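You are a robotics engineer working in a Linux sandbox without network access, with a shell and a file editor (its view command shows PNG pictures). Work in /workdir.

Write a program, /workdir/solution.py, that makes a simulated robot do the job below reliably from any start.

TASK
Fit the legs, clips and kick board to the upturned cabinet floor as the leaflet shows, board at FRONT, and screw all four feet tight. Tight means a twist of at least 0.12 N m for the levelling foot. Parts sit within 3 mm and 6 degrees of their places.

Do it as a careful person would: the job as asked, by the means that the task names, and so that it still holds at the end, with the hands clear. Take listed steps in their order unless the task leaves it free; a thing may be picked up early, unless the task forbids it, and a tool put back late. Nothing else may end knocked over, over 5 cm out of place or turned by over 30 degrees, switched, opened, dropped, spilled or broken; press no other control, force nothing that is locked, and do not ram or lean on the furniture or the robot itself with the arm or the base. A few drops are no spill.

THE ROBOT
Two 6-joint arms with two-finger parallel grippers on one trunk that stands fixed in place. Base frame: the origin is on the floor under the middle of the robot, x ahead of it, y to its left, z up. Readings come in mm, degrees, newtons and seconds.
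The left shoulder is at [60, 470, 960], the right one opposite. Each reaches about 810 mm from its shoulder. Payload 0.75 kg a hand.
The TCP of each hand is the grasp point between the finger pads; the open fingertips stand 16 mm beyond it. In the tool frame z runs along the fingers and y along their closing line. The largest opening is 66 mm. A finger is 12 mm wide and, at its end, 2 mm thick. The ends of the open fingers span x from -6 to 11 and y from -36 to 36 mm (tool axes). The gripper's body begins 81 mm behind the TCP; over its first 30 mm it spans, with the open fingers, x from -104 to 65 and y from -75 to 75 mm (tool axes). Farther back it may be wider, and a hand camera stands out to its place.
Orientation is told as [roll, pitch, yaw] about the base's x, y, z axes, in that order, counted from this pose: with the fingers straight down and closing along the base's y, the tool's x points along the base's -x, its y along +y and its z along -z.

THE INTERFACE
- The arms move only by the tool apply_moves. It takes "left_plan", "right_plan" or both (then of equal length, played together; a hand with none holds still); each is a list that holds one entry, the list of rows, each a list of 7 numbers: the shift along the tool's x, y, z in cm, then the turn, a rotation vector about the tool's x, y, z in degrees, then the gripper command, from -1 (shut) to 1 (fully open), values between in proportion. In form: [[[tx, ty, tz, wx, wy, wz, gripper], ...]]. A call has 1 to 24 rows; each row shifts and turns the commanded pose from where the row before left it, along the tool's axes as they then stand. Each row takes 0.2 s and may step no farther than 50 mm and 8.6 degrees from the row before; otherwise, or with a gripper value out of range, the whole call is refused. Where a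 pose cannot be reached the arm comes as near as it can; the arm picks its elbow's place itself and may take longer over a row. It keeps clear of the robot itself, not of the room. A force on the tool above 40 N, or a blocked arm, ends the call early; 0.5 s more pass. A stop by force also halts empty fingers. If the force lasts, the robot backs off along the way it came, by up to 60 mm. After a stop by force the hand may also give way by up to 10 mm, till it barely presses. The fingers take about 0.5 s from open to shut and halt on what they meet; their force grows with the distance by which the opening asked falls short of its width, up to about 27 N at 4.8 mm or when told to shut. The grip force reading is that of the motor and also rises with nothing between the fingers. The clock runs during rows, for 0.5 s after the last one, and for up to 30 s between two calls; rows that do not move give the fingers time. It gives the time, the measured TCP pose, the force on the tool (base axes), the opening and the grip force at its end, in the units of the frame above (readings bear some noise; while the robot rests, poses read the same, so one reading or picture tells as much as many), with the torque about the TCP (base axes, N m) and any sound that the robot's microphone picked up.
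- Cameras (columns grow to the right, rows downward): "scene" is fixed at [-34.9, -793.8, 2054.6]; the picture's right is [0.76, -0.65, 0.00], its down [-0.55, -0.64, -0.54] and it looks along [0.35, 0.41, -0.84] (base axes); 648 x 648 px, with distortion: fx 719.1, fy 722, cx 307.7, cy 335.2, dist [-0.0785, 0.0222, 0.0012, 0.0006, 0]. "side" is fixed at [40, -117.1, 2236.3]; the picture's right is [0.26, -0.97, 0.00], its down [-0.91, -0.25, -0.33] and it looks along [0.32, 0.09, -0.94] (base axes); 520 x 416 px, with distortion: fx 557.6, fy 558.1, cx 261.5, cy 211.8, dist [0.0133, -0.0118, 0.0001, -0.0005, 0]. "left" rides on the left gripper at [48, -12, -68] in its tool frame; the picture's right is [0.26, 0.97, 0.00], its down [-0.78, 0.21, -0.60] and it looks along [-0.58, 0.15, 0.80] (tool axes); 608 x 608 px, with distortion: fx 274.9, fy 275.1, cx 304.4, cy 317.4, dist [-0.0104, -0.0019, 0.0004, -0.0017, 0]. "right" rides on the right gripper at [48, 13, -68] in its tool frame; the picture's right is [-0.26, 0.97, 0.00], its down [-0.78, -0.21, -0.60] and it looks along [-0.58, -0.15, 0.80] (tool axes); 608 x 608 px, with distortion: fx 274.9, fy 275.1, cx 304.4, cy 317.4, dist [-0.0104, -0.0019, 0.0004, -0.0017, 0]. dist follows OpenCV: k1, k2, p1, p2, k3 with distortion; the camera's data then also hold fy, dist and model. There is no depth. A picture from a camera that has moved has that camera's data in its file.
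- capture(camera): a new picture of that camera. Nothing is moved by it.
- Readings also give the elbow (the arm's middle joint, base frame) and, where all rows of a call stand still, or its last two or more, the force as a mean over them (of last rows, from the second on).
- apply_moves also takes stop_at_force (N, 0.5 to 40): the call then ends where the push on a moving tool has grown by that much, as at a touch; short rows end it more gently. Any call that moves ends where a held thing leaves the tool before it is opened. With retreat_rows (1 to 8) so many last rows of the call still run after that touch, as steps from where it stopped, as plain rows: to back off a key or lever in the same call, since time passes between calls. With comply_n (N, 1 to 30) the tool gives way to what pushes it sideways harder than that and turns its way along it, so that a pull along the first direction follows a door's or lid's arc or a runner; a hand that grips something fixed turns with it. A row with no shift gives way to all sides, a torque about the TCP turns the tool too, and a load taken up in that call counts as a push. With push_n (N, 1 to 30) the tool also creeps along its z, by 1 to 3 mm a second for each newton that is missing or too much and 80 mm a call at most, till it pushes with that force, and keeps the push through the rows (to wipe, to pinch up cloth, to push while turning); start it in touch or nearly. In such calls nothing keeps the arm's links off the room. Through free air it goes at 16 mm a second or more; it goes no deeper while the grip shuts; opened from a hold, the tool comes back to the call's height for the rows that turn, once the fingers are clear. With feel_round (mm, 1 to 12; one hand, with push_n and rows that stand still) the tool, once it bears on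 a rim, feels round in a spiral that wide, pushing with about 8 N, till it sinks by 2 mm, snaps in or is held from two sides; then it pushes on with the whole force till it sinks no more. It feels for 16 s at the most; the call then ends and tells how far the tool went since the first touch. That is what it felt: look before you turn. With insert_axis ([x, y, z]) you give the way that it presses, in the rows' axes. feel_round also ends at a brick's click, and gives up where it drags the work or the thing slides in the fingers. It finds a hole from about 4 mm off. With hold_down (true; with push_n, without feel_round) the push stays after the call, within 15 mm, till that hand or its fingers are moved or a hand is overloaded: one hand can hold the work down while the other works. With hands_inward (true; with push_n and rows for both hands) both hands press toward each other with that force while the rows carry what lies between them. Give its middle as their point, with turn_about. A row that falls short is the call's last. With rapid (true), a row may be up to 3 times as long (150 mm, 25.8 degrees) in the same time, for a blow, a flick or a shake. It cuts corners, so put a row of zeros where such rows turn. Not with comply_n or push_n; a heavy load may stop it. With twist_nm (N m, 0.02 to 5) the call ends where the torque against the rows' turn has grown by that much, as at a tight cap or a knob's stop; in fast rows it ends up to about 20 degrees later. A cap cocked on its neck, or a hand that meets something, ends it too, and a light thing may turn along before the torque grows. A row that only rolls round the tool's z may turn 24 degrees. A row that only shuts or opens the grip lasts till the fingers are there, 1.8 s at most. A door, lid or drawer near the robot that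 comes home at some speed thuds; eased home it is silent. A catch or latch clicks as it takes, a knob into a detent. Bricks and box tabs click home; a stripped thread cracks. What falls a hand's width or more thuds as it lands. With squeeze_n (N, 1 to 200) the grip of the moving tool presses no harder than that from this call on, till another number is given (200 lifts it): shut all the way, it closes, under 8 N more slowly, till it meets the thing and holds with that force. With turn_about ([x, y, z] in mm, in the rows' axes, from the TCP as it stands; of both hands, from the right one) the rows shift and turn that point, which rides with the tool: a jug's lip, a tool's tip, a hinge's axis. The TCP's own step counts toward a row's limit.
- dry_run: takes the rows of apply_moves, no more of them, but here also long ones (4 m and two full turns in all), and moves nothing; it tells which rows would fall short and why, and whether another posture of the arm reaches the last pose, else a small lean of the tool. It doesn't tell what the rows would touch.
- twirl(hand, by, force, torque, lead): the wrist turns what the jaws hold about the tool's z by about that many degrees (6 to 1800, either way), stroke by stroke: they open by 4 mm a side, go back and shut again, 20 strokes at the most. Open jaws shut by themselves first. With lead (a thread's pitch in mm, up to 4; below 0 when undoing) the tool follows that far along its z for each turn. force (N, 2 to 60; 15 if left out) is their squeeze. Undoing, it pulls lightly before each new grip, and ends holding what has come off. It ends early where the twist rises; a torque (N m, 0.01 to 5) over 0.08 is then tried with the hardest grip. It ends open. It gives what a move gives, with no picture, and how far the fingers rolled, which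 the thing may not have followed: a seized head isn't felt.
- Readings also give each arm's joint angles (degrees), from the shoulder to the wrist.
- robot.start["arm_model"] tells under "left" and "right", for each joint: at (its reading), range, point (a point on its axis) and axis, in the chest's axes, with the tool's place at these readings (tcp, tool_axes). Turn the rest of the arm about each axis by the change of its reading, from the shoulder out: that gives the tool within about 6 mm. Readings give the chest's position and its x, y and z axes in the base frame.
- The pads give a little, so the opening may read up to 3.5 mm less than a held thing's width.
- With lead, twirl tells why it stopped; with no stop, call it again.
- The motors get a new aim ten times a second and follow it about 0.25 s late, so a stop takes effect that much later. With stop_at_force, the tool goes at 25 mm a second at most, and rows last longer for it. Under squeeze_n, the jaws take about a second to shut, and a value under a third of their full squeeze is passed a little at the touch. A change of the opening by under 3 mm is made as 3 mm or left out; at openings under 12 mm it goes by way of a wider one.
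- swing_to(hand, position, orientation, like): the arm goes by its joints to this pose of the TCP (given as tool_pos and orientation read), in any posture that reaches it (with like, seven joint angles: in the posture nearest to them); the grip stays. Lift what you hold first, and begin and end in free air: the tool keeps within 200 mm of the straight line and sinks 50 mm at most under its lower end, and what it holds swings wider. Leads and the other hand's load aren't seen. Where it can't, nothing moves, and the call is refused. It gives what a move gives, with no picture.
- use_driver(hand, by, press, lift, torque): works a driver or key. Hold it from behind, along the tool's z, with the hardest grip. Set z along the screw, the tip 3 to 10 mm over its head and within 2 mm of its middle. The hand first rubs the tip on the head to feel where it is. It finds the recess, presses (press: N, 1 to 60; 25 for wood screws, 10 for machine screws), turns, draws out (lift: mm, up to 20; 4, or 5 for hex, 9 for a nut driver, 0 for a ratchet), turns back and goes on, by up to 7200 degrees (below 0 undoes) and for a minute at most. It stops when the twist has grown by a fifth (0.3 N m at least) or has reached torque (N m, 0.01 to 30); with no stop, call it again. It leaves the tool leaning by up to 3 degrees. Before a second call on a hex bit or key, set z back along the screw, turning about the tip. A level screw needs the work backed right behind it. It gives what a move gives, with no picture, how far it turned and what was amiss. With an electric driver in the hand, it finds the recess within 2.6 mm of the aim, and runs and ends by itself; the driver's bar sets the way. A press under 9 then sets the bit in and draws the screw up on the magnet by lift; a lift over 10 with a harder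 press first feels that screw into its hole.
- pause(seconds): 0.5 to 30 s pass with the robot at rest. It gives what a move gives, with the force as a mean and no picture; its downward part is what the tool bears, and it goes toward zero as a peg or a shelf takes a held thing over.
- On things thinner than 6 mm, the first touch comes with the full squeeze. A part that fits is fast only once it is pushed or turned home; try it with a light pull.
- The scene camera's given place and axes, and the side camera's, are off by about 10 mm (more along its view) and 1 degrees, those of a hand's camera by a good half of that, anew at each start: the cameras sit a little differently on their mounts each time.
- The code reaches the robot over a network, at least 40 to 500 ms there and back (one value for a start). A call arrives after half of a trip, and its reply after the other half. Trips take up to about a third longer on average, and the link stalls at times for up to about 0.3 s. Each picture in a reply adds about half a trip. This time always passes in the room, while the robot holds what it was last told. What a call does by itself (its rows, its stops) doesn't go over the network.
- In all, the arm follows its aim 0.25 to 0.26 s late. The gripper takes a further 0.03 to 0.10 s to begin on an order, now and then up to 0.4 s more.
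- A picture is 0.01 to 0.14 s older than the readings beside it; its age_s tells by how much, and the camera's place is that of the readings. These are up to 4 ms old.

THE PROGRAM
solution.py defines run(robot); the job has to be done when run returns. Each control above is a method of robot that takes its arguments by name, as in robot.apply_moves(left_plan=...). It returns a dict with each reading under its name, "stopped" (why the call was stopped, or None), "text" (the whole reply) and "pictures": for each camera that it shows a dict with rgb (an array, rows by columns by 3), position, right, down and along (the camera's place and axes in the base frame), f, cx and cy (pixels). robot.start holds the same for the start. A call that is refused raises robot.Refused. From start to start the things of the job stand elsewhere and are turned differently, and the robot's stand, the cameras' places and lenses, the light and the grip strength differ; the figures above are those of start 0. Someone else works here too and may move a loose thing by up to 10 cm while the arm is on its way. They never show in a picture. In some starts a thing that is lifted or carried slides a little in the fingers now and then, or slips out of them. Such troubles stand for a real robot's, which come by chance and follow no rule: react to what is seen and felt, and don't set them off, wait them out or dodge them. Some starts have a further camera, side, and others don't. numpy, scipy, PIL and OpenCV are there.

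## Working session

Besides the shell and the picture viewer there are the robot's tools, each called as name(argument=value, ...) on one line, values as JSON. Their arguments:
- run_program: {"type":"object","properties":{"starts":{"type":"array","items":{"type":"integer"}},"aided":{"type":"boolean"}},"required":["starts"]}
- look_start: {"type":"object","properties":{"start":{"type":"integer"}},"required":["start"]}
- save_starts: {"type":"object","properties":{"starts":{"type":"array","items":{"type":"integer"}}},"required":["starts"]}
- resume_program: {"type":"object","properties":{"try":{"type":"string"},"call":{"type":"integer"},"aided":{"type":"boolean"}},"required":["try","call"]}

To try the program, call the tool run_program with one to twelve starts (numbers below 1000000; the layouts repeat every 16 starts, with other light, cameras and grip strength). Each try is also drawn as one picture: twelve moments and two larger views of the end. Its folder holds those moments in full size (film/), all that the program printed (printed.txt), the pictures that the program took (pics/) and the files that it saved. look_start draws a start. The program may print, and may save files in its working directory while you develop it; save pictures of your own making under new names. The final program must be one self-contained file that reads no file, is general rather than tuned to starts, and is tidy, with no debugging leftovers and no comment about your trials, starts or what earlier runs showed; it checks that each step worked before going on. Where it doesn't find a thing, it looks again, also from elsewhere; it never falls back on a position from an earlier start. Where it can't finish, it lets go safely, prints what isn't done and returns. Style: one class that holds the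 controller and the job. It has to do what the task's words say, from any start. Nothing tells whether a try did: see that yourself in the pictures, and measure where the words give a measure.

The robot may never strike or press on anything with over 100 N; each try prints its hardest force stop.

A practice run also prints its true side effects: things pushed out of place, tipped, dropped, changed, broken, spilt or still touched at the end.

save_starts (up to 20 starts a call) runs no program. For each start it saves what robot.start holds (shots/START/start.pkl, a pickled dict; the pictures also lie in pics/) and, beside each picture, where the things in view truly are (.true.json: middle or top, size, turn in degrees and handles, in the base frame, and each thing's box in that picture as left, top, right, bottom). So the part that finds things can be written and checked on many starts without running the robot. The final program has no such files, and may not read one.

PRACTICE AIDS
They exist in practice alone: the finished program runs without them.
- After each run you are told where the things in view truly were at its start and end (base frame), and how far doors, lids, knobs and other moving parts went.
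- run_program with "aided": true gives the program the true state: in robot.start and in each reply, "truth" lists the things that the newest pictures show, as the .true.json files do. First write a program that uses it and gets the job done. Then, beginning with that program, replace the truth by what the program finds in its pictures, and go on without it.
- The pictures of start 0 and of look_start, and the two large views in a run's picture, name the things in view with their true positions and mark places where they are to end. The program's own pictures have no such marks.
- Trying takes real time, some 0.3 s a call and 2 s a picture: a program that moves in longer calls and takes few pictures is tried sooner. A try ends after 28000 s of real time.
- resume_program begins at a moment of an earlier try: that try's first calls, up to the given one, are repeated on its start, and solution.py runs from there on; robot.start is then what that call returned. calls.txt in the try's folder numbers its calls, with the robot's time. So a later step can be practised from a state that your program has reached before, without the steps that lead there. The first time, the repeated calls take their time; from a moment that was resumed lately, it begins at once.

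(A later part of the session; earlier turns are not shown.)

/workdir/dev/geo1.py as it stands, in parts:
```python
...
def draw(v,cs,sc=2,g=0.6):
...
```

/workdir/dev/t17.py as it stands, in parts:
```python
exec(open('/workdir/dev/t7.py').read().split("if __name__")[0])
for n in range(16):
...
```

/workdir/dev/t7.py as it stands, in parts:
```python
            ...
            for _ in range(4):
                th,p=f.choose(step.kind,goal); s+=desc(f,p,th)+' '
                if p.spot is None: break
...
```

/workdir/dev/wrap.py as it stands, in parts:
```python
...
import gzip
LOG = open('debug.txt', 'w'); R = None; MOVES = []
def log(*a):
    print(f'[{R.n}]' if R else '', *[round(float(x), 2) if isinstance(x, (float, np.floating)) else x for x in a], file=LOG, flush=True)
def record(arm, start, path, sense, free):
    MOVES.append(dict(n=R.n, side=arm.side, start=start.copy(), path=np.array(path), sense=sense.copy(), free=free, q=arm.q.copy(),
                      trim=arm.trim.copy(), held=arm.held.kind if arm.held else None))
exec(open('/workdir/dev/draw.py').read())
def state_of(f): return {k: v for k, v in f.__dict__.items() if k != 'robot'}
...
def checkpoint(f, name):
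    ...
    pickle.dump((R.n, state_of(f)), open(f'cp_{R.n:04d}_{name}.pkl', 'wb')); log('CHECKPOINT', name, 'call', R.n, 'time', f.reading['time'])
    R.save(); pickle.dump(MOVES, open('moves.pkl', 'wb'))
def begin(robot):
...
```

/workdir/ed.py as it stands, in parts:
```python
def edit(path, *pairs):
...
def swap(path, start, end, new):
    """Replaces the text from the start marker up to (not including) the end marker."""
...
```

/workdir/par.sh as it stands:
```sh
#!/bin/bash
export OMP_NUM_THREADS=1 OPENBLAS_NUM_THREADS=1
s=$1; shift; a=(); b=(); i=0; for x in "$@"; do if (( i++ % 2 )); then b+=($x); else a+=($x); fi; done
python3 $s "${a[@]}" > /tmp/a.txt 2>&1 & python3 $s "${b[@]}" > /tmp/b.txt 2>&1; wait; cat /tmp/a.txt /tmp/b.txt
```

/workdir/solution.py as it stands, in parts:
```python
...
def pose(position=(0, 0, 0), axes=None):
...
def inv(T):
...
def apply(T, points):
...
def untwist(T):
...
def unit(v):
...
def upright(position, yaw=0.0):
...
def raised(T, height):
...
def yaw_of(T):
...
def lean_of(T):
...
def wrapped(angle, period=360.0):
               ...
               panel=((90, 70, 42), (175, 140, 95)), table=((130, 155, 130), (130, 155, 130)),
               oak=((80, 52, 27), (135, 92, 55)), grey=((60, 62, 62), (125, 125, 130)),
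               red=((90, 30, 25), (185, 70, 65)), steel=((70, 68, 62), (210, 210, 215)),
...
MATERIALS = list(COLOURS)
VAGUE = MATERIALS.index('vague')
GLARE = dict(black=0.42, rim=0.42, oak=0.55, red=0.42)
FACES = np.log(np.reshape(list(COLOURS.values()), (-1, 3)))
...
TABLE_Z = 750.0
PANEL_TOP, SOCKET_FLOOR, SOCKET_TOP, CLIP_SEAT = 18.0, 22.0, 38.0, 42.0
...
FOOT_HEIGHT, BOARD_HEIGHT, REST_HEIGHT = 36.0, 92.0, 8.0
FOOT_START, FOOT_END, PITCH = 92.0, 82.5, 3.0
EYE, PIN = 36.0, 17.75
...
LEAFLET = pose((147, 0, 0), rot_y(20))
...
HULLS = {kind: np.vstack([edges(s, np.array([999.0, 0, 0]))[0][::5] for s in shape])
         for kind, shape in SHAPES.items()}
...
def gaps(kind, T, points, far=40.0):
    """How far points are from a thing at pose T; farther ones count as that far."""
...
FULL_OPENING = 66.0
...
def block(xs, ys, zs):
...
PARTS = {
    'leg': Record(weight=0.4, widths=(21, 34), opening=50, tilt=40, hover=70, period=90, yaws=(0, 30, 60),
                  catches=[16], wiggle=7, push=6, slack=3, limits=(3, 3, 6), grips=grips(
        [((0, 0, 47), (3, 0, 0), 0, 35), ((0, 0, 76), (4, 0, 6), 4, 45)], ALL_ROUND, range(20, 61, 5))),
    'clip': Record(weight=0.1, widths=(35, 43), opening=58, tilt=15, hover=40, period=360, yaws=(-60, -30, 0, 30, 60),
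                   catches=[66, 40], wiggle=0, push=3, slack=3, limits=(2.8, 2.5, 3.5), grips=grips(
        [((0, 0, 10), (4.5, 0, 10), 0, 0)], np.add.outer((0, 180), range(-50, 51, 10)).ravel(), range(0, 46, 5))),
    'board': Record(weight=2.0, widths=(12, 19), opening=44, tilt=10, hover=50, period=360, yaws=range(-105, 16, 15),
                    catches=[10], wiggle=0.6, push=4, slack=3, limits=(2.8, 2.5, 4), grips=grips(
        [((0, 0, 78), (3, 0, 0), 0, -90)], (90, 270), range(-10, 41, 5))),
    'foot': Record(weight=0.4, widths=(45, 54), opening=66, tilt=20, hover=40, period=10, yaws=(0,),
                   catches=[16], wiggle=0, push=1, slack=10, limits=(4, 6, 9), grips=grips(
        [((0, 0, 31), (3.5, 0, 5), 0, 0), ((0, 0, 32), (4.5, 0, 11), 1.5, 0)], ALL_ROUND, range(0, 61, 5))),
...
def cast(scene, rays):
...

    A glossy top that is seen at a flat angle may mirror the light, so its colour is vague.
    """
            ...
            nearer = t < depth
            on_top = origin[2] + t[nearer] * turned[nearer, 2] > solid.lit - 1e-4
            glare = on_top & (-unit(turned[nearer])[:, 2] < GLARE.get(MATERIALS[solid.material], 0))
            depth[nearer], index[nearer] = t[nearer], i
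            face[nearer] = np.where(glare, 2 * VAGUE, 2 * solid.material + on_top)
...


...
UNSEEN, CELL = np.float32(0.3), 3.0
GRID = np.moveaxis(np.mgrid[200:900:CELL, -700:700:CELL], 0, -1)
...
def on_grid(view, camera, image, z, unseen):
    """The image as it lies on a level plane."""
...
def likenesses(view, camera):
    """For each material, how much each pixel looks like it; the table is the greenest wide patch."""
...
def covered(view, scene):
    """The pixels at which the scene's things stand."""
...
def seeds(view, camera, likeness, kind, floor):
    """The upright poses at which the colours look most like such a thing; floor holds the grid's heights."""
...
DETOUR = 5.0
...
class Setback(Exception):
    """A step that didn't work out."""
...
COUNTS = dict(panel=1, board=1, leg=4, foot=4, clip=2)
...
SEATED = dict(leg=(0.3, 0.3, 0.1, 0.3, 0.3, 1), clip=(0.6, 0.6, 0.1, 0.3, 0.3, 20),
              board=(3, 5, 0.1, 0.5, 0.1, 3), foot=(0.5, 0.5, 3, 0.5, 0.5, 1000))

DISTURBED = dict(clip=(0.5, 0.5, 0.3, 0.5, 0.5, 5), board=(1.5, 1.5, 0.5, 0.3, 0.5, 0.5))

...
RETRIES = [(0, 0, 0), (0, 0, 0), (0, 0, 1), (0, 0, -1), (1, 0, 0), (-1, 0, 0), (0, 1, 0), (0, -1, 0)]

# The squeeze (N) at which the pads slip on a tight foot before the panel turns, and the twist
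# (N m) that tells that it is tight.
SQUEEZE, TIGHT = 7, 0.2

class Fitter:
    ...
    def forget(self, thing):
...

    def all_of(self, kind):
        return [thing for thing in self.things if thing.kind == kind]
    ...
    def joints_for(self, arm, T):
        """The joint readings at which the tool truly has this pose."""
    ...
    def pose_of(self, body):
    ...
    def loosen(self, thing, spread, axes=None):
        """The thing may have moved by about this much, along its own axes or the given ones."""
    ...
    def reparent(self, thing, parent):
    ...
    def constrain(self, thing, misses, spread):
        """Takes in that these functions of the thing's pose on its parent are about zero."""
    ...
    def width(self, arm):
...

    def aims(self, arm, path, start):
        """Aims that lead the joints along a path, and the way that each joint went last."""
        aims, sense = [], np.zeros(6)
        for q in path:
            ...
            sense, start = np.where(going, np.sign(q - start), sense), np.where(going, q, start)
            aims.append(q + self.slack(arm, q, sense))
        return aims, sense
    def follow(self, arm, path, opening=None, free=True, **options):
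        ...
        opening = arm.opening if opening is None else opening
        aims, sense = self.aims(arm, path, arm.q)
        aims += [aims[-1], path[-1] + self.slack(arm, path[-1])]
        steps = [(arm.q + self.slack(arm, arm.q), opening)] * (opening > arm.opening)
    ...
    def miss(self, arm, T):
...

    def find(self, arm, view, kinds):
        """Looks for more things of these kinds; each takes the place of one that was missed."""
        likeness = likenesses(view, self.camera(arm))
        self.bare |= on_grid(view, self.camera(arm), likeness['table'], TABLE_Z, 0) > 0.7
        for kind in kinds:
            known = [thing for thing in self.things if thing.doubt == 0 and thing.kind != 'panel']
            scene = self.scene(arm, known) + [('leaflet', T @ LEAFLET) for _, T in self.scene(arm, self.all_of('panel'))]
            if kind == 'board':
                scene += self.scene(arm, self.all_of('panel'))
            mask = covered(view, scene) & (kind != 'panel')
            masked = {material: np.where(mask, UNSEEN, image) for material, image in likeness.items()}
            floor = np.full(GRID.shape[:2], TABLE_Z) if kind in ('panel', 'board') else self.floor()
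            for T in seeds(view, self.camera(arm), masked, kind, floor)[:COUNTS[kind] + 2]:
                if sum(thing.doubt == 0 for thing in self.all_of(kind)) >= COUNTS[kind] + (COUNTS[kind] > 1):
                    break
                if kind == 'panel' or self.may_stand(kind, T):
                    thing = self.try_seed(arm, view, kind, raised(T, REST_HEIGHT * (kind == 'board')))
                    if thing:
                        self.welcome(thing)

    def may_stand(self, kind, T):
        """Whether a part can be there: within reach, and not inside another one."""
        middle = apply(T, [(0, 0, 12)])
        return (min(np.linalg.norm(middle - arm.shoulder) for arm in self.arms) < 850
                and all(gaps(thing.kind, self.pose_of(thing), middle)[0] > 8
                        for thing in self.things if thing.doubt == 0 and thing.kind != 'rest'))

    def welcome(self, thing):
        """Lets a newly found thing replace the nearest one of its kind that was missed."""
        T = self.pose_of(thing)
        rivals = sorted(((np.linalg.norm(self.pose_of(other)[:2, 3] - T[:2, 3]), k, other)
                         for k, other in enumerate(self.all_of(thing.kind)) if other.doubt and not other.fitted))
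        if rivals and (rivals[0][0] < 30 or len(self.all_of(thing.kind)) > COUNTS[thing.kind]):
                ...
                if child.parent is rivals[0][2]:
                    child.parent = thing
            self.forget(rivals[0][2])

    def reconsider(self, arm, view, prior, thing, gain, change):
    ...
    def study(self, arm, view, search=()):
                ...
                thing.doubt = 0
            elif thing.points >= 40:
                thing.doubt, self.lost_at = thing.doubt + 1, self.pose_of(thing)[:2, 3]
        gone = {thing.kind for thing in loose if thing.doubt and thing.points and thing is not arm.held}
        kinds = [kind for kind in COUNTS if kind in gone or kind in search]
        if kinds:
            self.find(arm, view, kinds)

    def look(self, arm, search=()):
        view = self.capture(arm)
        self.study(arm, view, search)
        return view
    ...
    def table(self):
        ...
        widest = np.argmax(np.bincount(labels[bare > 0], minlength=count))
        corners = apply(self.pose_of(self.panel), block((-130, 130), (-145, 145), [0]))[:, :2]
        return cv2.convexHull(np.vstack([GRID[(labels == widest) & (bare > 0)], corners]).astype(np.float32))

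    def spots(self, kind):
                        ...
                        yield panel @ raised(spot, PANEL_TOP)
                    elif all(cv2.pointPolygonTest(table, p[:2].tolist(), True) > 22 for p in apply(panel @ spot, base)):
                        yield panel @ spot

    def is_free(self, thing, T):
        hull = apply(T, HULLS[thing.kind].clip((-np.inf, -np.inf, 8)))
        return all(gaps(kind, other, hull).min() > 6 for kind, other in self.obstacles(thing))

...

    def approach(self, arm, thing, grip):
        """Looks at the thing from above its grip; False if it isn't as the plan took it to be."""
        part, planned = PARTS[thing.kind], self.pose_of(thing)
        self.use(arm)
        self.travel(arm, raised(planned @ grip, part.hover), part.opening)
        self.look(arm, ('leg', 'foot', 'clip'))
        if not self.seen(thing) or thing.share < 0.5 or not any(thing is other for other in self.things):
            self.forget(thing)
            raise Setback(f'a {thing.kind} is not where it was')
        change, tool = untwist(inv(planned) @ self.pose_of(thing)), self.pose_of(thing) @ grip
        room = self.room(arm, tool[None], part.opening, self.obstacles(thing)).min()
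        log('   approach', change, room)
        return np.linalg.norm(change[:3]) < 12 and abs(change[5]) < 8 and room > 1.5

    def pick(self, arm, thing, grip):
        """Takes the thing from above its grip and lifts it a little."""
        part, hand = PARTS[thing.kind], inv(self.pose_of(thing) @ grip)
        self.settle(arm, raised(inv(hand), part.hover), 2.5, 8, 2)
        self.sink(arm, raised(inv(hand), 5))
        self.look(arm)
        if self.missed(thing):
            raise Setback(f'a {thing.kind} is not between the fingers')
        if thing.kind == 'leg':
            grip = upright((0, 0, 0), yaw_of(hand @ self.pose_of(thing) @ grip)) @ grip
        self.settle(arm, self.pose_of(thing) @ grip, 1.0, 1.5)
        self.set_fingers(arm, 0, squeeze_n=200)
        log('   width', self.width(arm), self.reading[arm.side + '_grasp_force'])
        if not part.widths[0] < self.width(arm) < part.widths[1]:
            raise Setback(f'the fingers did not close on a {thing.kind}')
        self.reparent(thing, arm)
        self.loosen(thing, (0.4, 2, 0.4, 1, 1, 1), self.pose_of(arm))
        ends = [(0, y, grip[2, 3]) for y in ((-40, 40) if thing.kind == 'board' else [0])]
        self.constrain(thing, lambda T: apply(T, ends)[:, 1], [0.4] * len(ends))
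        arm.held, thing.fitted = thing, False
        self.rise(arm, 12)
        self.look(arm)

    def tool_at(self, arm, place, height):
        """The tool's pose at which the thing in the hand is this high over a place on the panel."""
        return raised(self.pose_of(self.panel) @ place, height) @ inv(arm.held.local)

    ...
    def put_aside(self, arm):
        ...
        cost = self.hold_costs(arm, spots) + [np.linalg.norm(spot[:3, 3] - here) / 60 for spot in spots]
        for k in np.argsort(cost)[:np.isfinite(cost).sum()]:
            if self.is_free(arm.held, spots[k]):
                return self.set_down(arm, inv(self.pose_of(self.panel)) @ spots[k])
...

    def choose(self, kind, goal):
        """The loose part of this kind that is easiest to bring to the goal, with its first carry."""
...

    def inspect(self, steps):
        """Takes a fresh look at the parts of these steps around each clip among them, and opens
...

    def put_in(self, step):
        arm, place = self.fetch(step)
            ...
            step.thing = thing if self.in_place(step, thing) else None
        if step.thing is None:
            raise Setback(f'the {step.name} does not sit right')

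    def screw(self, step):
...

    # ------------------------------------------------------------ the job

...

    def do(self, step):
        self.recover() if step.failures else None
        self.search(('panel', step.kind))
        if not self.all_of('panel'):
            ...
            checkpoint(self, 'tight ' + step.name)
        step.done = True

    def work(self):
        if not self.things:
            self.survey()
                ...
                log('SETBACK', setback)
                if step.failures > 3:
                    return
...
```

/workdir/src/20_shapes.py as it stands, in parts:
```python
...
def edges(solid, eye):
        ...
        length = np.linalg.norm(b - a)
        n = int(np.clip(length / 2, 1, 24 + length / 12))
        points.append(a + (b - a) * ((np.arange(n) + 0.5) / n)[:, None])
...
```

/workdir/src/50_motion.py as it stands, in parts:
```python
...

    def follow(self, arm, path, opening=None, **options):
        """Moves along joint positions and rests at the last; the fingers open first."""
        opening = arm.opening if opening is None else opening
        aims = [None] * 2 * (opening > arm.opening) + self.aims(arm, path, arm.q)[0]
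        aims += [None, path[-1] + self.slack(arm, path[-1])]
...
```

```bash
cd /workdir; cat > /tmp/e.py <<'E'
from ed import *
edit('20', "oak=((80, 52, 27), (135, 92, 55))", "oak=((130, 88, 48), (130, 88, 48))",
 "GLARE = dict(black=0.42, rim=0.42, oak=0.55, red=0.42)", "GLARE = dict(black=0.42, rim=0.42, oak=0.35, red=0.42)",
 "catches=[16], wiggle=7", "catches=[(16, 0)], wiggle=7", "catches=[66, 40]", "catches=[(66, 0), (40, 0)]",
 "catches=[10], wiggle=0.6, push=4, slack=3, limits=(2.8, 2.5, 4)", "catches=[(38, 4), (10, 0)], wiggle=0.6, push=4, slack=3, limits=(2.3, 2.5, 4)",
 "catches=[16], wiggle=0,", "catches=[(16, 0)], wiggle=0,", "limits=(2.8, 2.5, 3.5)", "limits=(2.8, 2.5, 4.5)")
edit('30', '''    A glossy top that is seen at a flat angle may mirror the light, so its colour is vague.''',
 '''    A glossy top, or any face of the oak, may mirror the light when it is seen at a flat angle, so
    its colour is vague then.''',
 '''            on_top = origin[2] + t[nearer] * turned[nearer, 2] > solid.lit - 1e-4
            glare = on_top & (-unit(turned[nearer])[:, 2] < GLARE.get(MATERIALS[solid.material], 0))
''', '''            material, points = MATERIALS[solid.material], origin + t[nearer, None] * turned[nearer]
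            on_top = points[:, 2] > solid.lit - 1e-4
            normal = np.outer(on_top, (0, 0, 1))
            if material == 'oak':
                normal = np.minimum(points - solid.low, solid.high - points) < 1e-4
            steepness = np.abs(unit(turned[nearer]) * normal).sum(1)
            glare = normal.any(1) & (steepness < GLARE.get(material, 0))
''')
edit('50', '''    def aims(self, arm, path, start):
        """Aims that lead the joints along a path, and the way that each joint went last."""
        aims, sense = [], np.zeros(6)''', '''    def aims(self, arm, path, push=0):
        """Aims that lead the joints along a path, and the way that each joint went last."""
        aims, start, sense = [], arm.q, np.zeros(6)''',
 "aims.append(q + self.slack(arm, q, sense))", "aims.append(q + self.slack(arm, q, sense, push))",
 "opening=None, **options):\n        \"\"\"Moves along", "opening=None, push=0, **options):\n        \"\"\"Moves along",
 "aims = [None] * 2 * (opening > arm.opening) + self.aims(arm, path, arm.q)[0]", "aims = [arm.q + self.slack(arm, arm.q)] * 3 * (opening > arm.opening) + self.aims(arm, path, push)[0]",
 "aims, sense = self.aims(arm, path, arm.q)\n        pushes", "aims, sense = self.aims(arm, path)\n        pushes")
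edit('40', '''# The squeeze (N) at which the pads slip on a tight foot before the panel turns, and the twist
# (N m) that tells that it is tight.
SQUEEZE, TIGHT = 7, 0.2''', '''# The squeezes (N) that run a foot down and that tighten it, at which the pads slip before the
# panel turns, and the twist (N m) that tells that it is tight.
RUNNING, TIGHTENING, TIGHT = 8, 11, 0.2''',
 "DISTURBED = dict(clip=(0.5, 0.5, 0.3, 0.5, 0.5, 5), board=(1.5, 1.5, 0.5, 0.3, 0.5, 0.5))",
 "# By how much a clip or the board may have moved while other parts were put in.\nDISTURBED = dict(clip=(0.5, 0.5, 0.3, 0.5, 0.5, 5), board=(1.5, 1.5, 0.5, 0.3, 0.5, 0.5))")
swap('60', '    def find(', '    def welcome(', '''    def find(self, arm, view, kinds):
        """Looks for more things of these kinds; each takes the place of one that was missed."""
        likeness = likenesses(view, self.camera(arm))
        self.bare |= on_grid(view, self.camera(arm), likeness['table'], TABLE_Z, 0) > 0.7
        for kind in kinds:
            for T in self.candidates(arm, view, likeness, kind):
                if sum(thing.doubt == 0 for thing in self.all_of(kind)) >= COUNTS[kind] + (COUNTS[kind] > 1):
                    break
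                thing = self.may_stand(kind, T) and self.try_seed(arm, view, kind, T)
                if thing:
                    self.welcome(thing)

    def candidates(self, arm, view, likeness, kind):
        """Poses at which to try such a thing: where the colours suggest one, and at its empty seats."""
        known = [thing for thing in self.things if thing.doubt == 0 and (thing.kind != 'panel' or kind == 'board')]
        panels = self.scene(arm, self.all_of('panel'))
        mask = covered(view, self.scene(arm, known) + [('leaflet', T @ LEAFLET) for _, T in panels]) & (kind != 'panel')
        masked = {material: np.where(mask, UNSEEN, image) for material, image in likeness.items()}
        floor = np.full(GRID.shape[:2], TABLE_Z) if kind in ('panel', 'board') else self.floor()
        found = seeds(view, self.camera(arm), masked, kind, floor)[:COUNTS[kind] + 2]
        return [raised(T, REST_HEIGHT * (kind == 'board')) for T in found] + [
            self.pose_of(self.panel) @ step.place for step in self.steps
            if step.kind == kind and step.failures and step.thing is None and panels]

    def may_stand(self, kind, T):
        """Whether a thing can be there: over the table, and not inside another one."""
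        middle = apply(T, [(0, 0, 30 if T[2, 3] > TABLE_Z + PANEL_TOP + 2 else 12)])
        inside = [gaps(thing.kind, self.pose_of(thing), middle)[0] < 8 for thing in self.things
                  if thing.doubt == 0 and thing.kind != 'rest' and (thing.kind == kind or not thing.fitted)]
        return kind == 'panel' or cv2.pointPolygonTest(self.table(), middle[0, :2].tolist(), True) > -10 and not any(inside)

''')
edit('60', '''                    child.parent = thing
            self.forget(rivals[0][2])
''', '''                    child.parent = thing
            self.forget(rivals[0][2])
''',
 '''        if kinds:
            self.find(arm, view, kinds)
''', '''        if kinds:
            self.find(arm, view, kinds)
        for thing in loose:
            if thing.doubt > 3 and thing.kind in PARTS and thing is not arm.held:
                self.forget(thing)
''',
 "            elif thing.points >= 40:\n", "            elif thing.points >= 40 and np.linalg.norm(self.scene(arm, [thing])[0][1][:3, 3]) < 330:\n")
edit('70', '''        corners = apply(self.pose_of(self.panel), block((-130, 130), (-145, 145), [0]))[:, :2]
        return cv2.convexHull(np.vstack([GRID[(labels == widest) & (bare > 0)], corners]).astype(np.float32))''',
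 '''        corners = [apply(self.pose_of(panel), HULLS['panel'])[:, :2] for panel in self.all_of('panel')]
        points = np.vstack([GRID[(labels == widest) & (bare > 0)], GRID[50, 230], *corners])
        return cv2.convexHull(points.astype(np.float32))''',
 "True) > 22 for p", "True) > 30 for p",
 '''    def is_free(self, thing, T):
        hull = apply(T, HULLS[thing.kind].clip((-np.inf, -np.inf, 8)))
        return all(gaps(kind, other, hull).min() > 6 for kind, other in self.obstacles(thing))''',
 '''    def is_free(self, thing, T, reserved=()):
        hull = apply(T, HULLS[thing.kind].clip((-np.inf, -np.inf, 8)))
        return all(gaps(kind, other, hull).min() > 6 for kind, other in self.obstacles(thing) + list(reserved))''')
swap('80', '    def approach(', '    def tool_at(', '''    def approach(self, arm, thing, grip):
        """Looks at the thing from above its grip; False if it isn't as the plan took it to be."""
        part, planned = PARTS[thing.kind], self.pose_of(thing)
        self.use(arm)
        self.travel(arm, raised(planned @ grip, part.hover), part.opening)
        self.look(arm, ('leg', 'foot', 'clip'))
        if not (self.knows(thing) and self.seen(thing)):
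            thing.doubt, self.lost_at = thing.doubt + 1, planned[:2, 3]
            raise Setback(f'a {thing.kind} is not where it was')
        change, tool = untwist(inv(planned) @ self.pose_of(thing)), self.pose_of(thing) @ grip
        room = self.room(arm, tool[None], part.opening, self.obstacles(thing)).min()
        log('   approach', change, room)
        return np.linalg.norm(change[:3]) < 12 and abs(change[5]) < 8 and room > 1.5

    def grasp(self, arm, thing, grip):
        """Takes hold of the thing from above its grip."""
        part, hand = PARTS[thing.kind], inv(self.pose_of(thing) @ grip)
        self.settle(arm, raised(inv(hand), part.hover), 2.5, 8, 2)
        self.sink(arm, raised(inv(hand), 5))
        self.look(arm)
        if self.missed(thing) or not self.knows(thing):
            raise Setback(f'a {thing.kind} is not between the fingers')
        if thing.kind == 'leg':
            grip = upright((0, 0, 0), yaw_of(hand @ self.pose_of(thing) @ grip)) @ grip
        self.settle(arm, self.pose_of(thing) @ grip, 1.0, 1.5)
        self.set_fingers(arm, 0, squeeze_n=200)
        log('   width', self.width(arm), self.reading[arm.side + '_grasp_force'])
        if not part.widths[0] < self.width(arm) < part.widths[1]:
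            self.forget(thing)
            raise Setback(f'the fingers did not close on a {thing.kind}')
        self.reparent(thing, arm)
        self.loosen(thing, (0.4, 2, 0.4, 1, 1, 1), self.pose_of(arm))
        ends = [(0, y, grip[2, 3]) for y in ((-40, 40) if thing.kind == 'board' else [0])]
        self.constrain(thing, lambda T: apply(T, ends)[:, 1], [0.4] * len(ends))
        arm.held, thing.fitted = thing, False

    def lift(self, arm):
        self.rise(arm, 12)
        self.look(arm)

''')
edit('40', "    def all_of(self, kind):", "    def knows(self, thing):\n        return any(thing is other for other in self.things)\n\n    def all_of(self, kind):")
edit('80', '''        for k in np.argsort(cost)[:np.isfinite(cost).sum()]:
            if self.is_free(arm.held, spots[k]):''', '''        seats = [(step.kind, self.pose_of(self.panel) @ step.place) for step in self.steps]
        for k in np.argsort(cost)[:np.isfinite(cost).sum()]:
            if self.is_free(arm.held, spots[k], seats):''')
swap('80', '    def choose(', '    def inspect(', '''    def offset(self, step, thing):
        """The step's place, turned as the thing is where that doesn't show, and the thing's twist from it."""
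        T, period = inv(self.pose_of(self.panel)) @ self.pose_of(thing), PARTS[step.kind].period
        place = step.place @ upright((0, 0, 0), period * round(yaw_of(T) / period) * (period < 360))
        return place, untwist(inv(place) @ T)

    def threaded(self, step, thing):
        """Whether the thing is past all that it may catch on, if not quite in the step's place."""
        return np.abs(self.offset(step, thing)[1][:3]).max() < 7

    def choose(self, step):
        """The loose part that is easiest to bring to the step's place, with its first carry."""
        def effort(thing):
            here, there = (self.family_costs(thing, T) for T in (self.pose_of(thing), goal))
            return min((here + there).min(), here.min() + min(there.min(), 100) + 2 * DETOUR)

        goal = self.pose_of(self.panel) @ step.place
        loose = [thing for thing in self.all_of(step.kind) if not (thing.fitted or thing.doubt)]
        in_the_way = [thing for thing in loose if np.linalg.norm(self.offset(step, thing)[1][:2]) < 45]
        for thing in sorted(in_the_way or loose, key=effort):
            plan = self.plan_route(thing, goal)
            if plan.cost < np.inf:
                return thing, plan
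        raise Setback(f'no {step.kind} can be brought to its place')

    def fetch(self, step):
        """Gets a part into a hand that can put it in; gives that arm and the pose to bring it to."""
        for _ in range(8):
            thing, plan = self.choose(step)
            log('plan', step.name, self.pose_of(thing)[:3, 3], plan.arm.side, plan.cost, 'tilt', np.degrees(np.arccos(-plan.grip[2, 2])), 'z', plan.grip[2, 3], None if plan.spot is None else untwist(inv(self.pose_of(self.panel)) @ plan.spot))
            place = step.place if plan.spot is None else inv(self.pose_of(self.panel)) @ plan.spot
            if self.approach(plan.arm, thing, plan.grip):
                self.grasp(plan.arm, thing, plan.grip)
                if plan.spot is None and self.threaded(step, thing):
                    return plan.arm, self.offset(step, thing)[0]
                self.lift(plan.arm)
                place = self.best_like(plan.arm, place)
                if place is None:
                    self.put_aside(plan.arm)
                elif plan.spot is None:
                    return plan.arm, place
                else:
                    self.set_down(plan.arm, place)
        raise Setback(f'no {step.kind} came to hand')

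    def lower(self, arm, place, top, ahead):
        """Lowers the thing in the hand past a height at which it may catch, that far toward FRONT
        from its place; gives the place, turned as it went in."""
        part = PARTS[arm.held.kind]
        for x, y, turn in (retry for retry in RETRIES if part.wiggle or not retry[2]):
            aim = pose((1.7 * x - ahead, 1.7 * y, 0)) @ place @ upright((0, 0, 0), part.wiggle * turn)
            self.shift(arm, self.tool_at(arm, aim, top + 7), 10)
            self.look(arm)
            self.settle(arm, self.tool_at(arm, aim, top + 5), 0.6 + ahead / 4, 2.5, 0.5 if arm.held.kind == 'board' else 1)
            if any(self.press(arm, self.tool_at(arm, aim, top - 8), push) < 4 for push in (1, 6)):
                return place @ upright((0, 0, 0), part.wiggle * turn)
            self.relax(arm)
            self.loosen(self.panel, (0.5, 0.5, 0, 0, 0, 0.2))
            self.loosen(arm.held, (0.3, 0.1, 0.3, 0.3, 1, 0.3), self.pose_of(arm))
        raise Setback(f'a {arm.held.kind} does not go in')

    def in_place(self, step, thing):
        """Whether the thing was last seen in the step's place; if so, it counts as fitted there."""
        if not self.knows(thing) or thing.doubt:
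            return False
        if thing.parent is not self.panel:
            self.reparent(thing, self.panel)
        (place, error), (sideways, upward, angle) = self.offset(step, thing), PARTS[step.kind].limits
        log('   offset', step.name, error, thing.share, thing.points)
        turned = np.linalg.norm(error[3:5] if step.kind in ('leg', 'foot') else error[3:])
        thing.fitted = np.linalg.norm(error[:2]) < sideways and error[2] < upward and turned < angle
        if thing.fitted:
            self.constrain(thing, lambda T: untwist(inv(place) @ T), SEATED[step.kind])
        return thing.fitted

''')
swap('80', '    def put_in(', '    # ------------------------------------------------------------ the job', '''    def eyes_off(self):
        """By how much the eyes of both clips lie off their places."""
        return np.mean([apply(step.thing.local, (-EYE, 0, 0)) - apply(step.place, (-EYE, 0, 0))
                        for step in self.steps if step.kind == 'clip'], 0) * (1, 1, 0)

    def put_in(self, step):
        arm, place = self.fetch(step)
        thing, part = arm.held, PARTS[step.kind]
        checkpoint(self, 'held ' + step.name)
        if not self.threaded(step, thing):
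            aim = pose(self.eyes_off()) @ place if step.kind == 'board' else place
            self.carry(arm, aim, part.catches[0][0] + 20)
            for catch in part.catches:
                aim = self.lower(arm, aim, *catch)
            place = place if step.kind == 'board' else aim
        if self.miss(arm, self.tool_at(arm, place, 0))[1] > 14:
            self.sink(arm, self.tool_at(arm, place, 8))
        if all(self.press(arm, self.tool_at(arm, place, 0), push) > part.slack for push in (part.push, 12)):
            raise Setback(f'a {step.kind} does not come down to its seat')
        self.release(arm)
        step.thing = thing
        if step.kind == 'board':
            self.inspect([other for other in self.steps if other.kind in ('clip', 'board')])
        else:
            self.loosen(thing, (0, 0, part.slack / 2, 0, 0, 0))
            self.look(arm)
            step.thing = thing if self.in_place(step, thing) else None
        if step.thing is None:
            raise Setback(f'the {step.name} does not sit right')

    def screw(self, step):
        """Turns a foot down in strokes until it stops the hand twice running and stands straight."""
        foot, plan = step.thing, self.plan_strokes(step.thing)
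        if plan.cost == np.inf:
            raise Setback(f'no hand can turn the {step.name}')
        arm, axis = plan.arm, step.place[:2, 3]
        log('strokes', arm.side, plan.cost, plan.first, plan.span, 'tilt', np.degrees(np.arccos(-plan.grip[2, 2])))

        def tool(turned, lead=0.0):
            middle = apply(self.pose_of(self.panel), (*axis, foot.local[2, 3] - lead * turned / 360))
            return upright(middle, plan.first - turned) @ plan.grip

        def stroke(start, end, pace, lead=0.0):
            return [self.joints_for(arm, tool(angle, lead))
                    for angle in np.linspace(start, end, int(abs(end - start) / pace) + 2)[1:]]

        self.use(arm)
        self.travel(arm, raised(tool(0), 30), FULL_OPENING)
        self.look(arm)
        self.settle(arm, raised(tool(0), 30), 2.5, 8, 2)
        self.sink(arm, raised(tool(0), 3))
        self.look(arm)
        turned, idle, stops = 0, 0, 0
        while turned < 2200 and foot.doubt < 2:
            last = stops or foot.local[2, 3] < FOOT_END + 0.8 + PITCH * plan.span / 360
            self.settle(arm, tool(0), 1.5, 1.8, 3)
            self.set_fingers(arm, 0, 5, squeeze_n=TIGHTENING if last else RUNNING)
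            log('   width', self.width(arm), self.reading[arm.side + '_grasp_force'])
            if not PARTS['foot'].widths[0] < self.width(arm) < PARTS['foot'].widths[1]:
                break
            path = stroke(0, 25, 2.5) if stops else stroke(0, plan.span, 4 if last else 7, PITCH)
            stopped = 'torque grew' in self.follow(arm, path, push=5 if stops else 2.5, twist_nm=TIGHT)
            angle = -wrapped(yaw_of(self.pose_of(arm) @ inv(tool(0))))
            log('   stroke', angle, np.array(self.miss(arm, tool(angle))), self.width(arm), self.reading[arm.side + '_force'], self.reading[arm.side + '_ft_torque'])
            foot.local = raised(foot.local, -np.clip(foot.local[2, 3] - FOOT_END, 0, PITCH * angle / 360))
            self.follow(arm, stroke(angle, 0, 8)[:-1] + self.dip(arm, tool(0), tool(0)), FULL_OPENING)
            self.trim(arm, tool(0))
            self.loosen(foot, (0.1, 0.1, 0.6, 0.7, 0.7, 0), self.pose_of(self.panel) @ pose((*axis, SOCKET_TOP)))
            self.loosen(self.panel, (0.4, 0.4, 0, 0, 0, 0.3))
            self.look(arm)
            down = foot.local[2, 3] < FOOT_END + 1.2
            turned, idle, stops = turned + max(angle, 50), (idle + angle) * down, (stops + 1) * stopped
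            log('   foot', turned, foot.local[:3, 3], lean_of(foot.local), foot.share, stops, idle)
            if down and (stops > 1 or idle > 540) and np.linalg.norm(foot.local[:2, 3] - axis) < 2.3:
                self.rise(arm, 30)
                return
        raise Setback(f'the {step.name} does not come tight')

''')
edit('80', '''    def do(self, step):
        self.recover() if step.failures else None
''', '''    def clear_board(self):
        """Takes the board out of its place, where it would be in the way of the parts below it."""
        step = next(step for step in self.steps if step.kind == 'board')
        for board in self.all_of('board'):
            if np.linalg.norm(self.offset(step, board)[1][:2]) < 20:
                step.thing, step.done, board.fitted = None, False, False
                plan = self.plan_route(board, self.pose_of(board))
                if plan.cost == np.inf or not self.approach(plan.arm, board, plan.grip):
                    raise Setback('the board cannot be taken out')
                self.grasp(plan.arm, board, plan.grip)
                self.lift(plan.arm)
                self.put_aside(plan.arm)
                self.inspect([other for other in self.steps if other.kind == 'clip' and other.thing])

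    def do(self, step):
        self.recover() if step.failures else None
''', '''        if step.thing is None:
            self.put_in(step)
''', '''        if step.kind == 'clip':
            self.clear_board()
        if step.thing is None:
            self.put_in(step)
''', '''        step.done = True
''', '''        step.done = True
        if all(other.done for other in self.steps):
            self.inspect([other for other in self.steps if other.kind in DISTURBED])
''', "if step.failures > 3:", "if step.failures > 5:")
s=open('/workdir/dev/wrap.py').read()
i=s.index('def record('); j=s.index("exec(open('/workdir/dev/draw.py')")
s=s[:i]+s[j:]; s=s.replace("; pickle.dump(MOVES, open('moves.pkl', 'wb'))","").replace("; MOVES = []","")
open('/workdir/dev/wrap.py','w').write(s)
s=open('/workdir/dev/t7.py').read().replace("f.choose(step.kind,goal)","f.choose(step)"); open('/workdir/dev/t7.py','w').write(s)
E
python3 /tmp/e.py; ./build.sh dev/rec.py dev/wrap.py; python3 -m pyflakes solution.py 2>&1 | head; python3 dev/full.py runs/015_start0 3 1.0 238 686 runs/015_start2 228 242 runs/015_start3 281 286 315 799 963; cat dev/t12.py
```

```text
1885 solution.py
python3.13: No module named pyflakes
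238 pa0:0.93/59
686 pa0:0.81/272 bo1:0.73/78 re2:0.77/181 cl3:0.39/77 cl4:0.85/74 fo5:0.71/75 le9:0.87/30 fo13:0.77/114
228 pa0:0.96/51 bo1H:0.91/43 re2:0.56/27
242 pa0:0.89/316 bo1:0.78/108 cl3:0.92/79 cl4:0.83/83 le6:0.80/69 le7:0.96/27 le8:0.93/58 fo9:0.84/120 fo11:0.88/90 fo12:1.00/33
281 pa0:0.84/93 bo1H:0.68/40 re2:0.57/49 cl4:0.85/135 le7:0.79/24
286 pa0:0.89/65 bo1H:0.70/57 cl5:0.32/44?
315 pa0:1.00/53 bo1H:0.88/48
799 pa0:0.93/84 bo1:0.42/52 re2:0.77/91 fo3:0.92/93 cl4:0.71/65 fo12:1.00/24
963 pa0:0.97/156 bo1:0.53/81 re2:0.90/39 fo3:0.83/118 cl5:0.90/89 le9:0.76/21 fo11:0.69/87
exec(open('/workdir/dev/off.py').read())
VERB='v' in sys.argv; sys.argv=[a for a in sys.argv if a!='v']
def log(*a):
    if VERB: print(*[round(x,2) if isinstance(x,float) else x for x in a])
for n in map(int,sys.argv[1:]):
    L=load(f'runs/007_start{n}'); f=Fitter(Fake(L)); V=views_of(f,L); tt=start_truth(n); t0=time.time(); out=''; ims=[]
    for arm in f.arms:
        vs=V[arm.side]; shut=vs.pop(1)
        arm.mount,sh=calibrate_mount(vs,shut,arm.told_mount)
        for k,v in enumerate(vs):
            f.study(arm,v,[k for k in COUNTS if len(f.all_of(k))<COUNTS[k]]); out+=f'{len(f.things)} '
            log('view',arm.side,k,' '.join(f'{t.kind[0]}:{t.share:.2f}/{t.points}' for t in f.things if t.points)); ims.append(drawn(f,arm,v,1,f'{n} {arm.side}{k}'))
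    mont(ims,4,f'v/s{n}.png')
    D=f.pose_of(f.panel)@inv(tt[0][1]) if f.all_of('panel') else np.eye(4)
    for th in f.things:
        c=[untwist(inv(D@T)@f.pose_of(th)) for k,T,_ in tt if k==th.kind]
        if not c: continue
        e=min(c,key=lambda e:np.linalg.norm(e[:3])); per={'leg':90,'foot':0.001}.get(th.kind,360)
        out+=f' {th.kind[0]}{np.linalg.norm(e[:3]):.0f}/{wrapped(e[5],per):.0f}'+('?' if th.doubt else '')
    print(n,f'{time.time()-t0:.0f}s',out,untwist(D)[[0,1,5]],flush=True)
```

View /workdir/v/a.png

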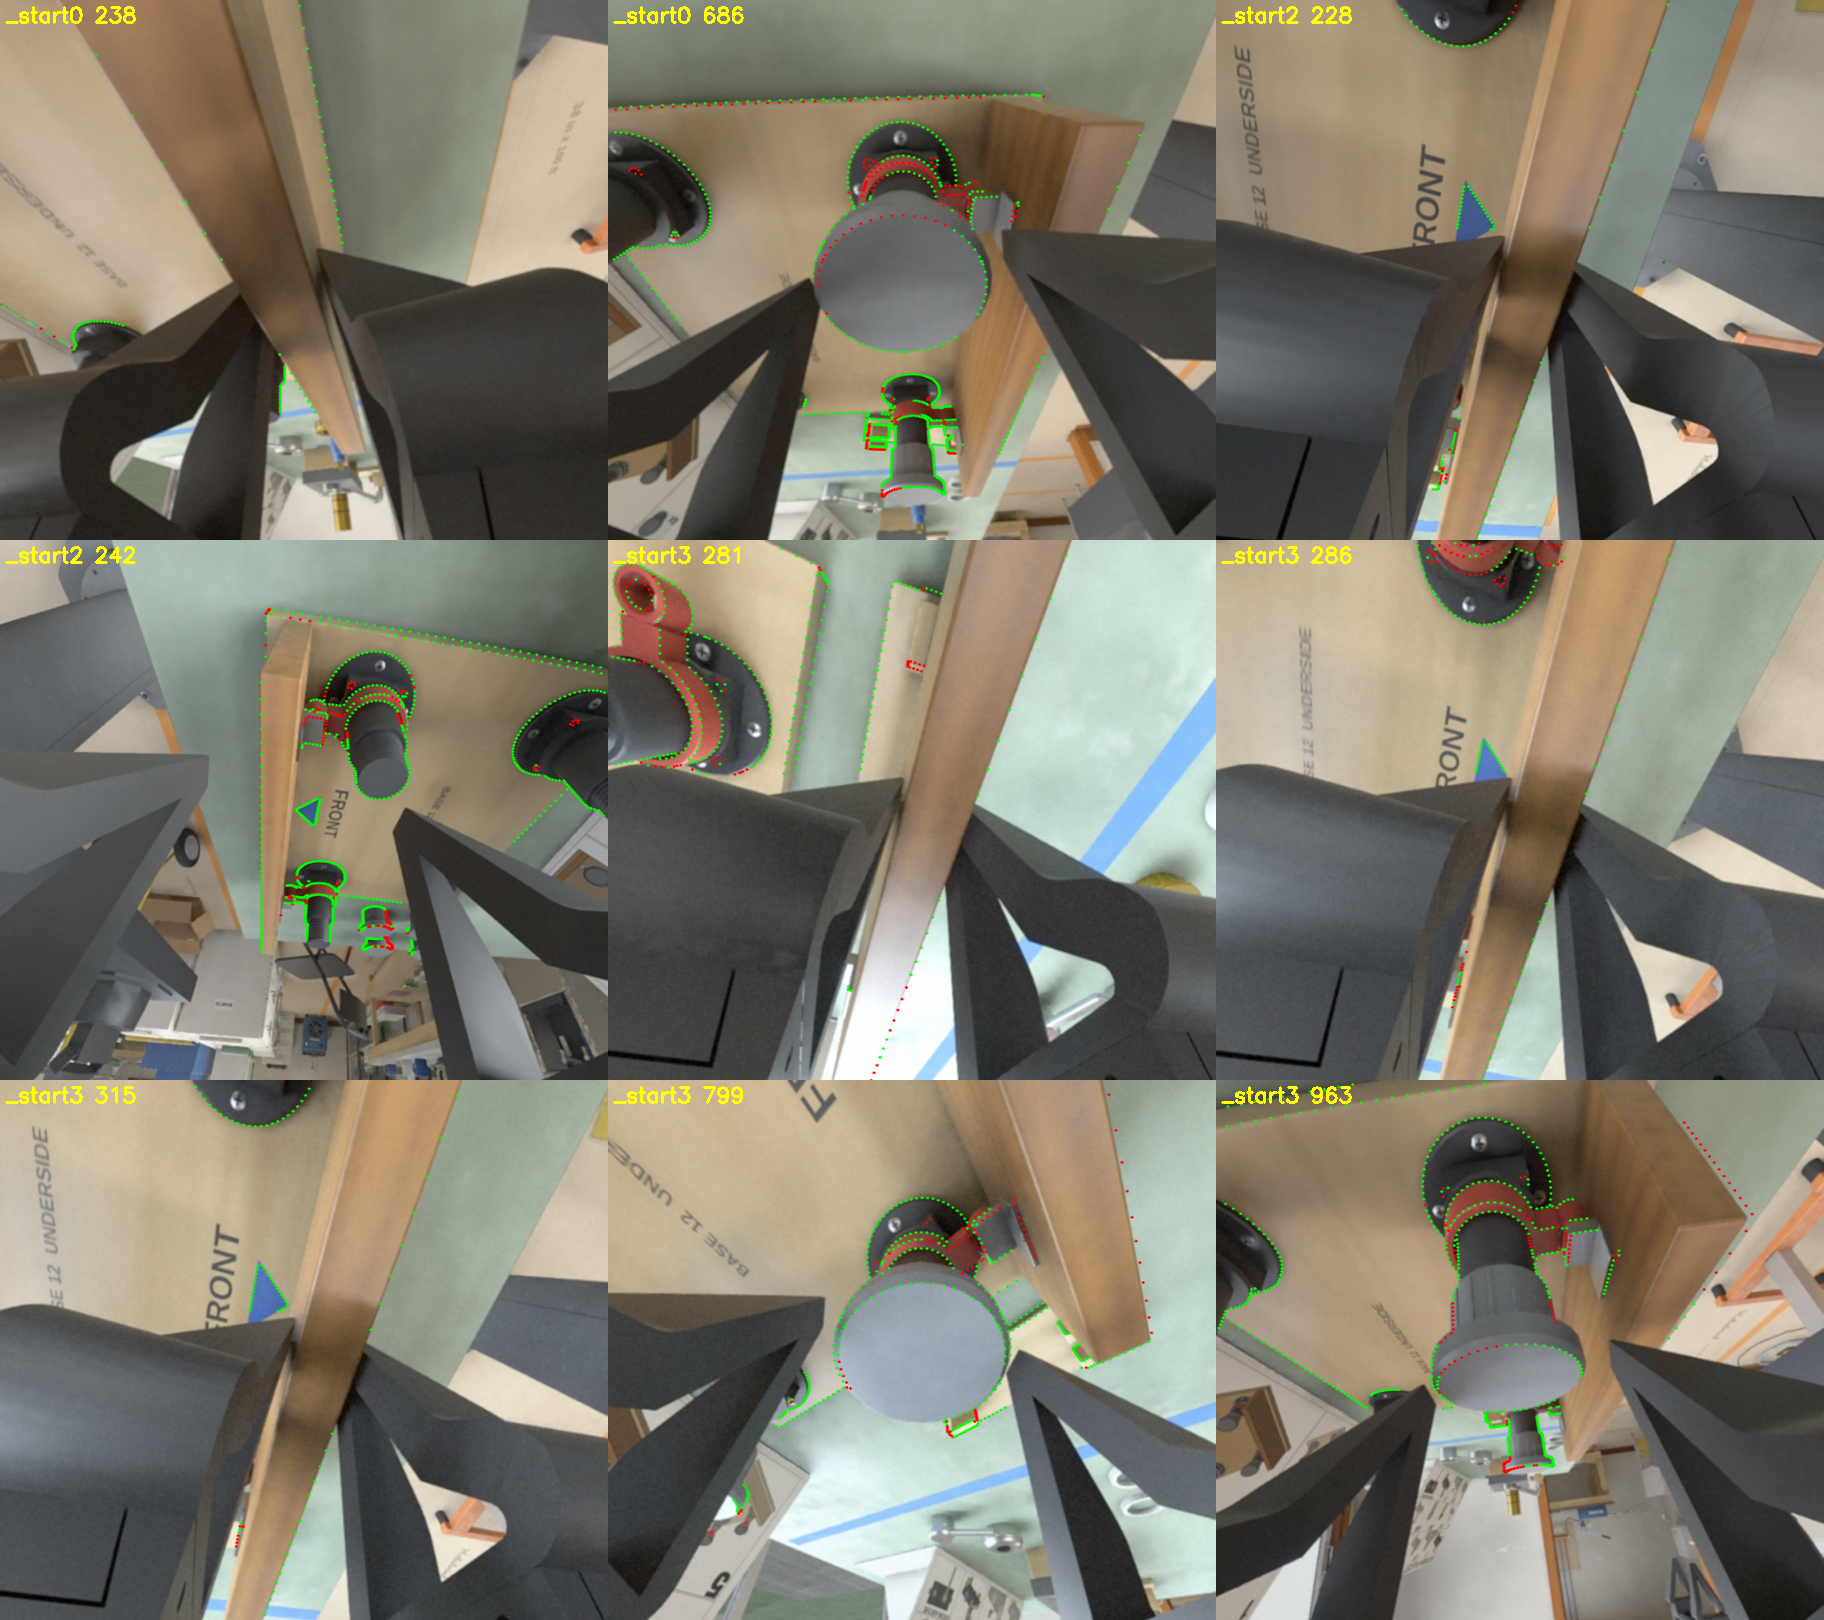

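```bash
cd /workdir; cat > /tmp/e.py <<'E'
from ed import *
edit('20', "GLARE = dict(black=0.42, rim=0.42, oak=0.35, red=0.42)", "GLARE = dict(black=(0, 0, 0.42), rim=(0, 0, 0.42), red=(0, 0, 0.42), oak=(0.3, 0.2, 0.12))",
  "24 + length / 12", "24 + length / 7")
edit('30', '''    A glossy top, or any face of the oak, may mirror the light when it is seen at a flat angle, so
    its colour is vague then.''', '''    A glossy face that is seen at a flat angle may mirror the light, so its colour is vague.''',
'''            material, points = MATERIALS[solid.material], origin + t[nearer, None] * turned[nearer]
            on_top = points[:, 2] > solid.lit - 1e-4
            normal = np.outer(on_top, (0, 0, 1))
            if material == 'oak':
                normal = np.minimum(points - solid.low, solid.high - points) < 1e-4
            steepness = np.abs(unit(turned[nearer]) * normal).sum(1)
            glare = normal.any(1) & (steepness < GLARE.get(material, 0))
''', '''            points = origin + t[nearer, None] * turned[nearer]
            on_top = points[:, 2] > solid.lit - 1e-4
            normal = (np.minimum(points - solid.low, solid.high - points) < 1e-4 if solid.form == 'box'
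                      else on_top[:, None] & (False, False, True))
            glare = (normal & (np.abs(unit(turned[nearer])) < GLARE.get(MATERIALS[solid.material], 0))).any(1)
''')
E
python3 /tmp/e.py; ./build.sh dev/rec.py dev/wrap.py;  python3 dev/full.py runs/015_start0 3 1.0 238 686 runs/015_start2 228 242 runs/015_start3 281 286 315 799 963; time ./par.sh dev/t12.py 1 2 3 5 6 7 8 9 11 13 14 15
```

```text
1882 solution.py
238 pa0:0.96/68 bo1H:0.87/46
686 pa0:0.79/309 bo1:0.76/127 re2:0.77/189 cl3:0.38/76 cl4:0.85/74 fo5:0.73/75 le9:0.87/30 fo13:0.77/114
228 pa0:0.96/50 bo1H:0.94/62 re2:0.57/28
242 pa0:0.90/354 bo1:0.74/160 cl3:0.92/78 cl4:0.83/83 le6:0.80/69 le7:0.96/27 le8:0.93/58 fo9:0.84/120 fo11:0.89/90 fo12:1.00/33
281 pa0:0.86/105 bo1H:0.68/63 re2:0.62/55 cl4:0.84/135 le7:0.79/24
286 pa0:0.89/65 bo1H:0.73/67 cl5:0.33/43?
315 pa0:1.00/53 bo1H:0.89/57
799 pa0:0.93/91 bo1:0.39/56 re2:0.78/95 fo3:0.92/93 cl4:0.69/65 fo12:1.00/24
963 pa0:0.97/178 bo1:0.47/163 re2:1.00/35 fo3:0.83/118 cl5:0.90/89 le9:0.76/21 fo11:0.69/86
1 17s 3 6 6 6 13 13 13 13  p0/0 l2/-0 c3/0 b1/-0 r2/179 c2/-0 l2/2 l2/-2 l2/17 f1/0 f2/-0 f2/0 f2/-0 [11.68  7.5  -0.23]
3 14s 3 5 5 5 12 13 13 13  p0/0 b1/0 r1/-180 c3/-0 c3/0 l3/-1 l2/-0 l2/0 l1/1 f2/0 f2/-0 f3/0 f3/0 [ 0.88 -8.78 -0.25]
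6 18s 5 5 5 5 10 13 13 13  p0/0 b1/0 r1/180 c2/1 c2/0 l3/0 l4/-0 l2/1 l2/2 f2/0 f3/-0 f3/0 f5/0 [-7.41  5.74 -0.54]
8 17s 4 5 5 5 11 13 13 13  p0/0 b1/-0 r0/180 c1/1 c1/1 l2/0 l2/3 l1/-2 l1/1 f2/0 f1/-0 f1/-0 f2/0 [ 7.73  9.15 -0.65]
11 21s 4 6 6 6 12 12 14 14  p0/0 b7/1 r4/179 c3/-0 f700/0 c4/-1 l2/1 l3/2 l2/6 l3/-1 f1/0 f2/0 f2/0 f1/0 [-36.68 -17.13   0.17]
14 15s 4 5 5 5 9 13 13 13  p0/0 b2/0 r2/180 c3/-0 c3/-1 l1/-4 l1/-2 l2/5 f2/-0 l1/-2 f2/0 f2/-0 f3/0 [-1.35 -0.25  0.86]
2 17s 4 5 5 5 11 13 13 13  p0/0 b1/-0 r2/180 c3/0 c2/0 l0/-4 l1/8 l1/3 l1/-10 f1/-0 f1/-0 f1/0 f2/0 [2.74 1.42 0.79]
5 16s 4 5 5 5 11 11 13 13  p0/0 b0/1 c1/1 c1/1 l2/7 l1/-0 l3/-0 l2/1 f2/-0 f2/0 f1/0 f2/0 [-3.17 -6.51  0.19]
7 16s 4 5 5 5 10 13 13 13  p0/0 b1/0 r1/180 c1/0 c2/1 l3/5 l2/8 l3/-7 l2/3 f2/0 f3/0 f2/0 f2/-0 [-0.9  -2.29 -0.84]
9 19s 4 4 5 5 11 12 12 13  p0/0 b1/-1 r2/179 c2/-0 c2/-0 l2/-3 l1/2 l2/-5 l2/-0 f0/0 f2/0 f1/-0 f1/0 [-6.77 -4.3   0.06]
13 17s 2 2 5 5 9 11 13 13  p0/0 c3/-1 b3/-0 r2/180 c3/0 l2/-2 l2/-2 l1/-3 l2/-0 f1/-0 f2/0 f3/-0 f3/0 [-10.53 -10.47   1.23]
15 17s 4 5 5 5 9 13 13 13  p0/0 b1/1 r1/-180 c1/0 c2/1 l0/2 l1/-0 l1/19 l1/-2 f1/-0 f0/0 f1/0 f1/0 [2.19 8.73 0.98]
real	1m43.220s
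user	3m20.474s
sys	0m2.535s
```

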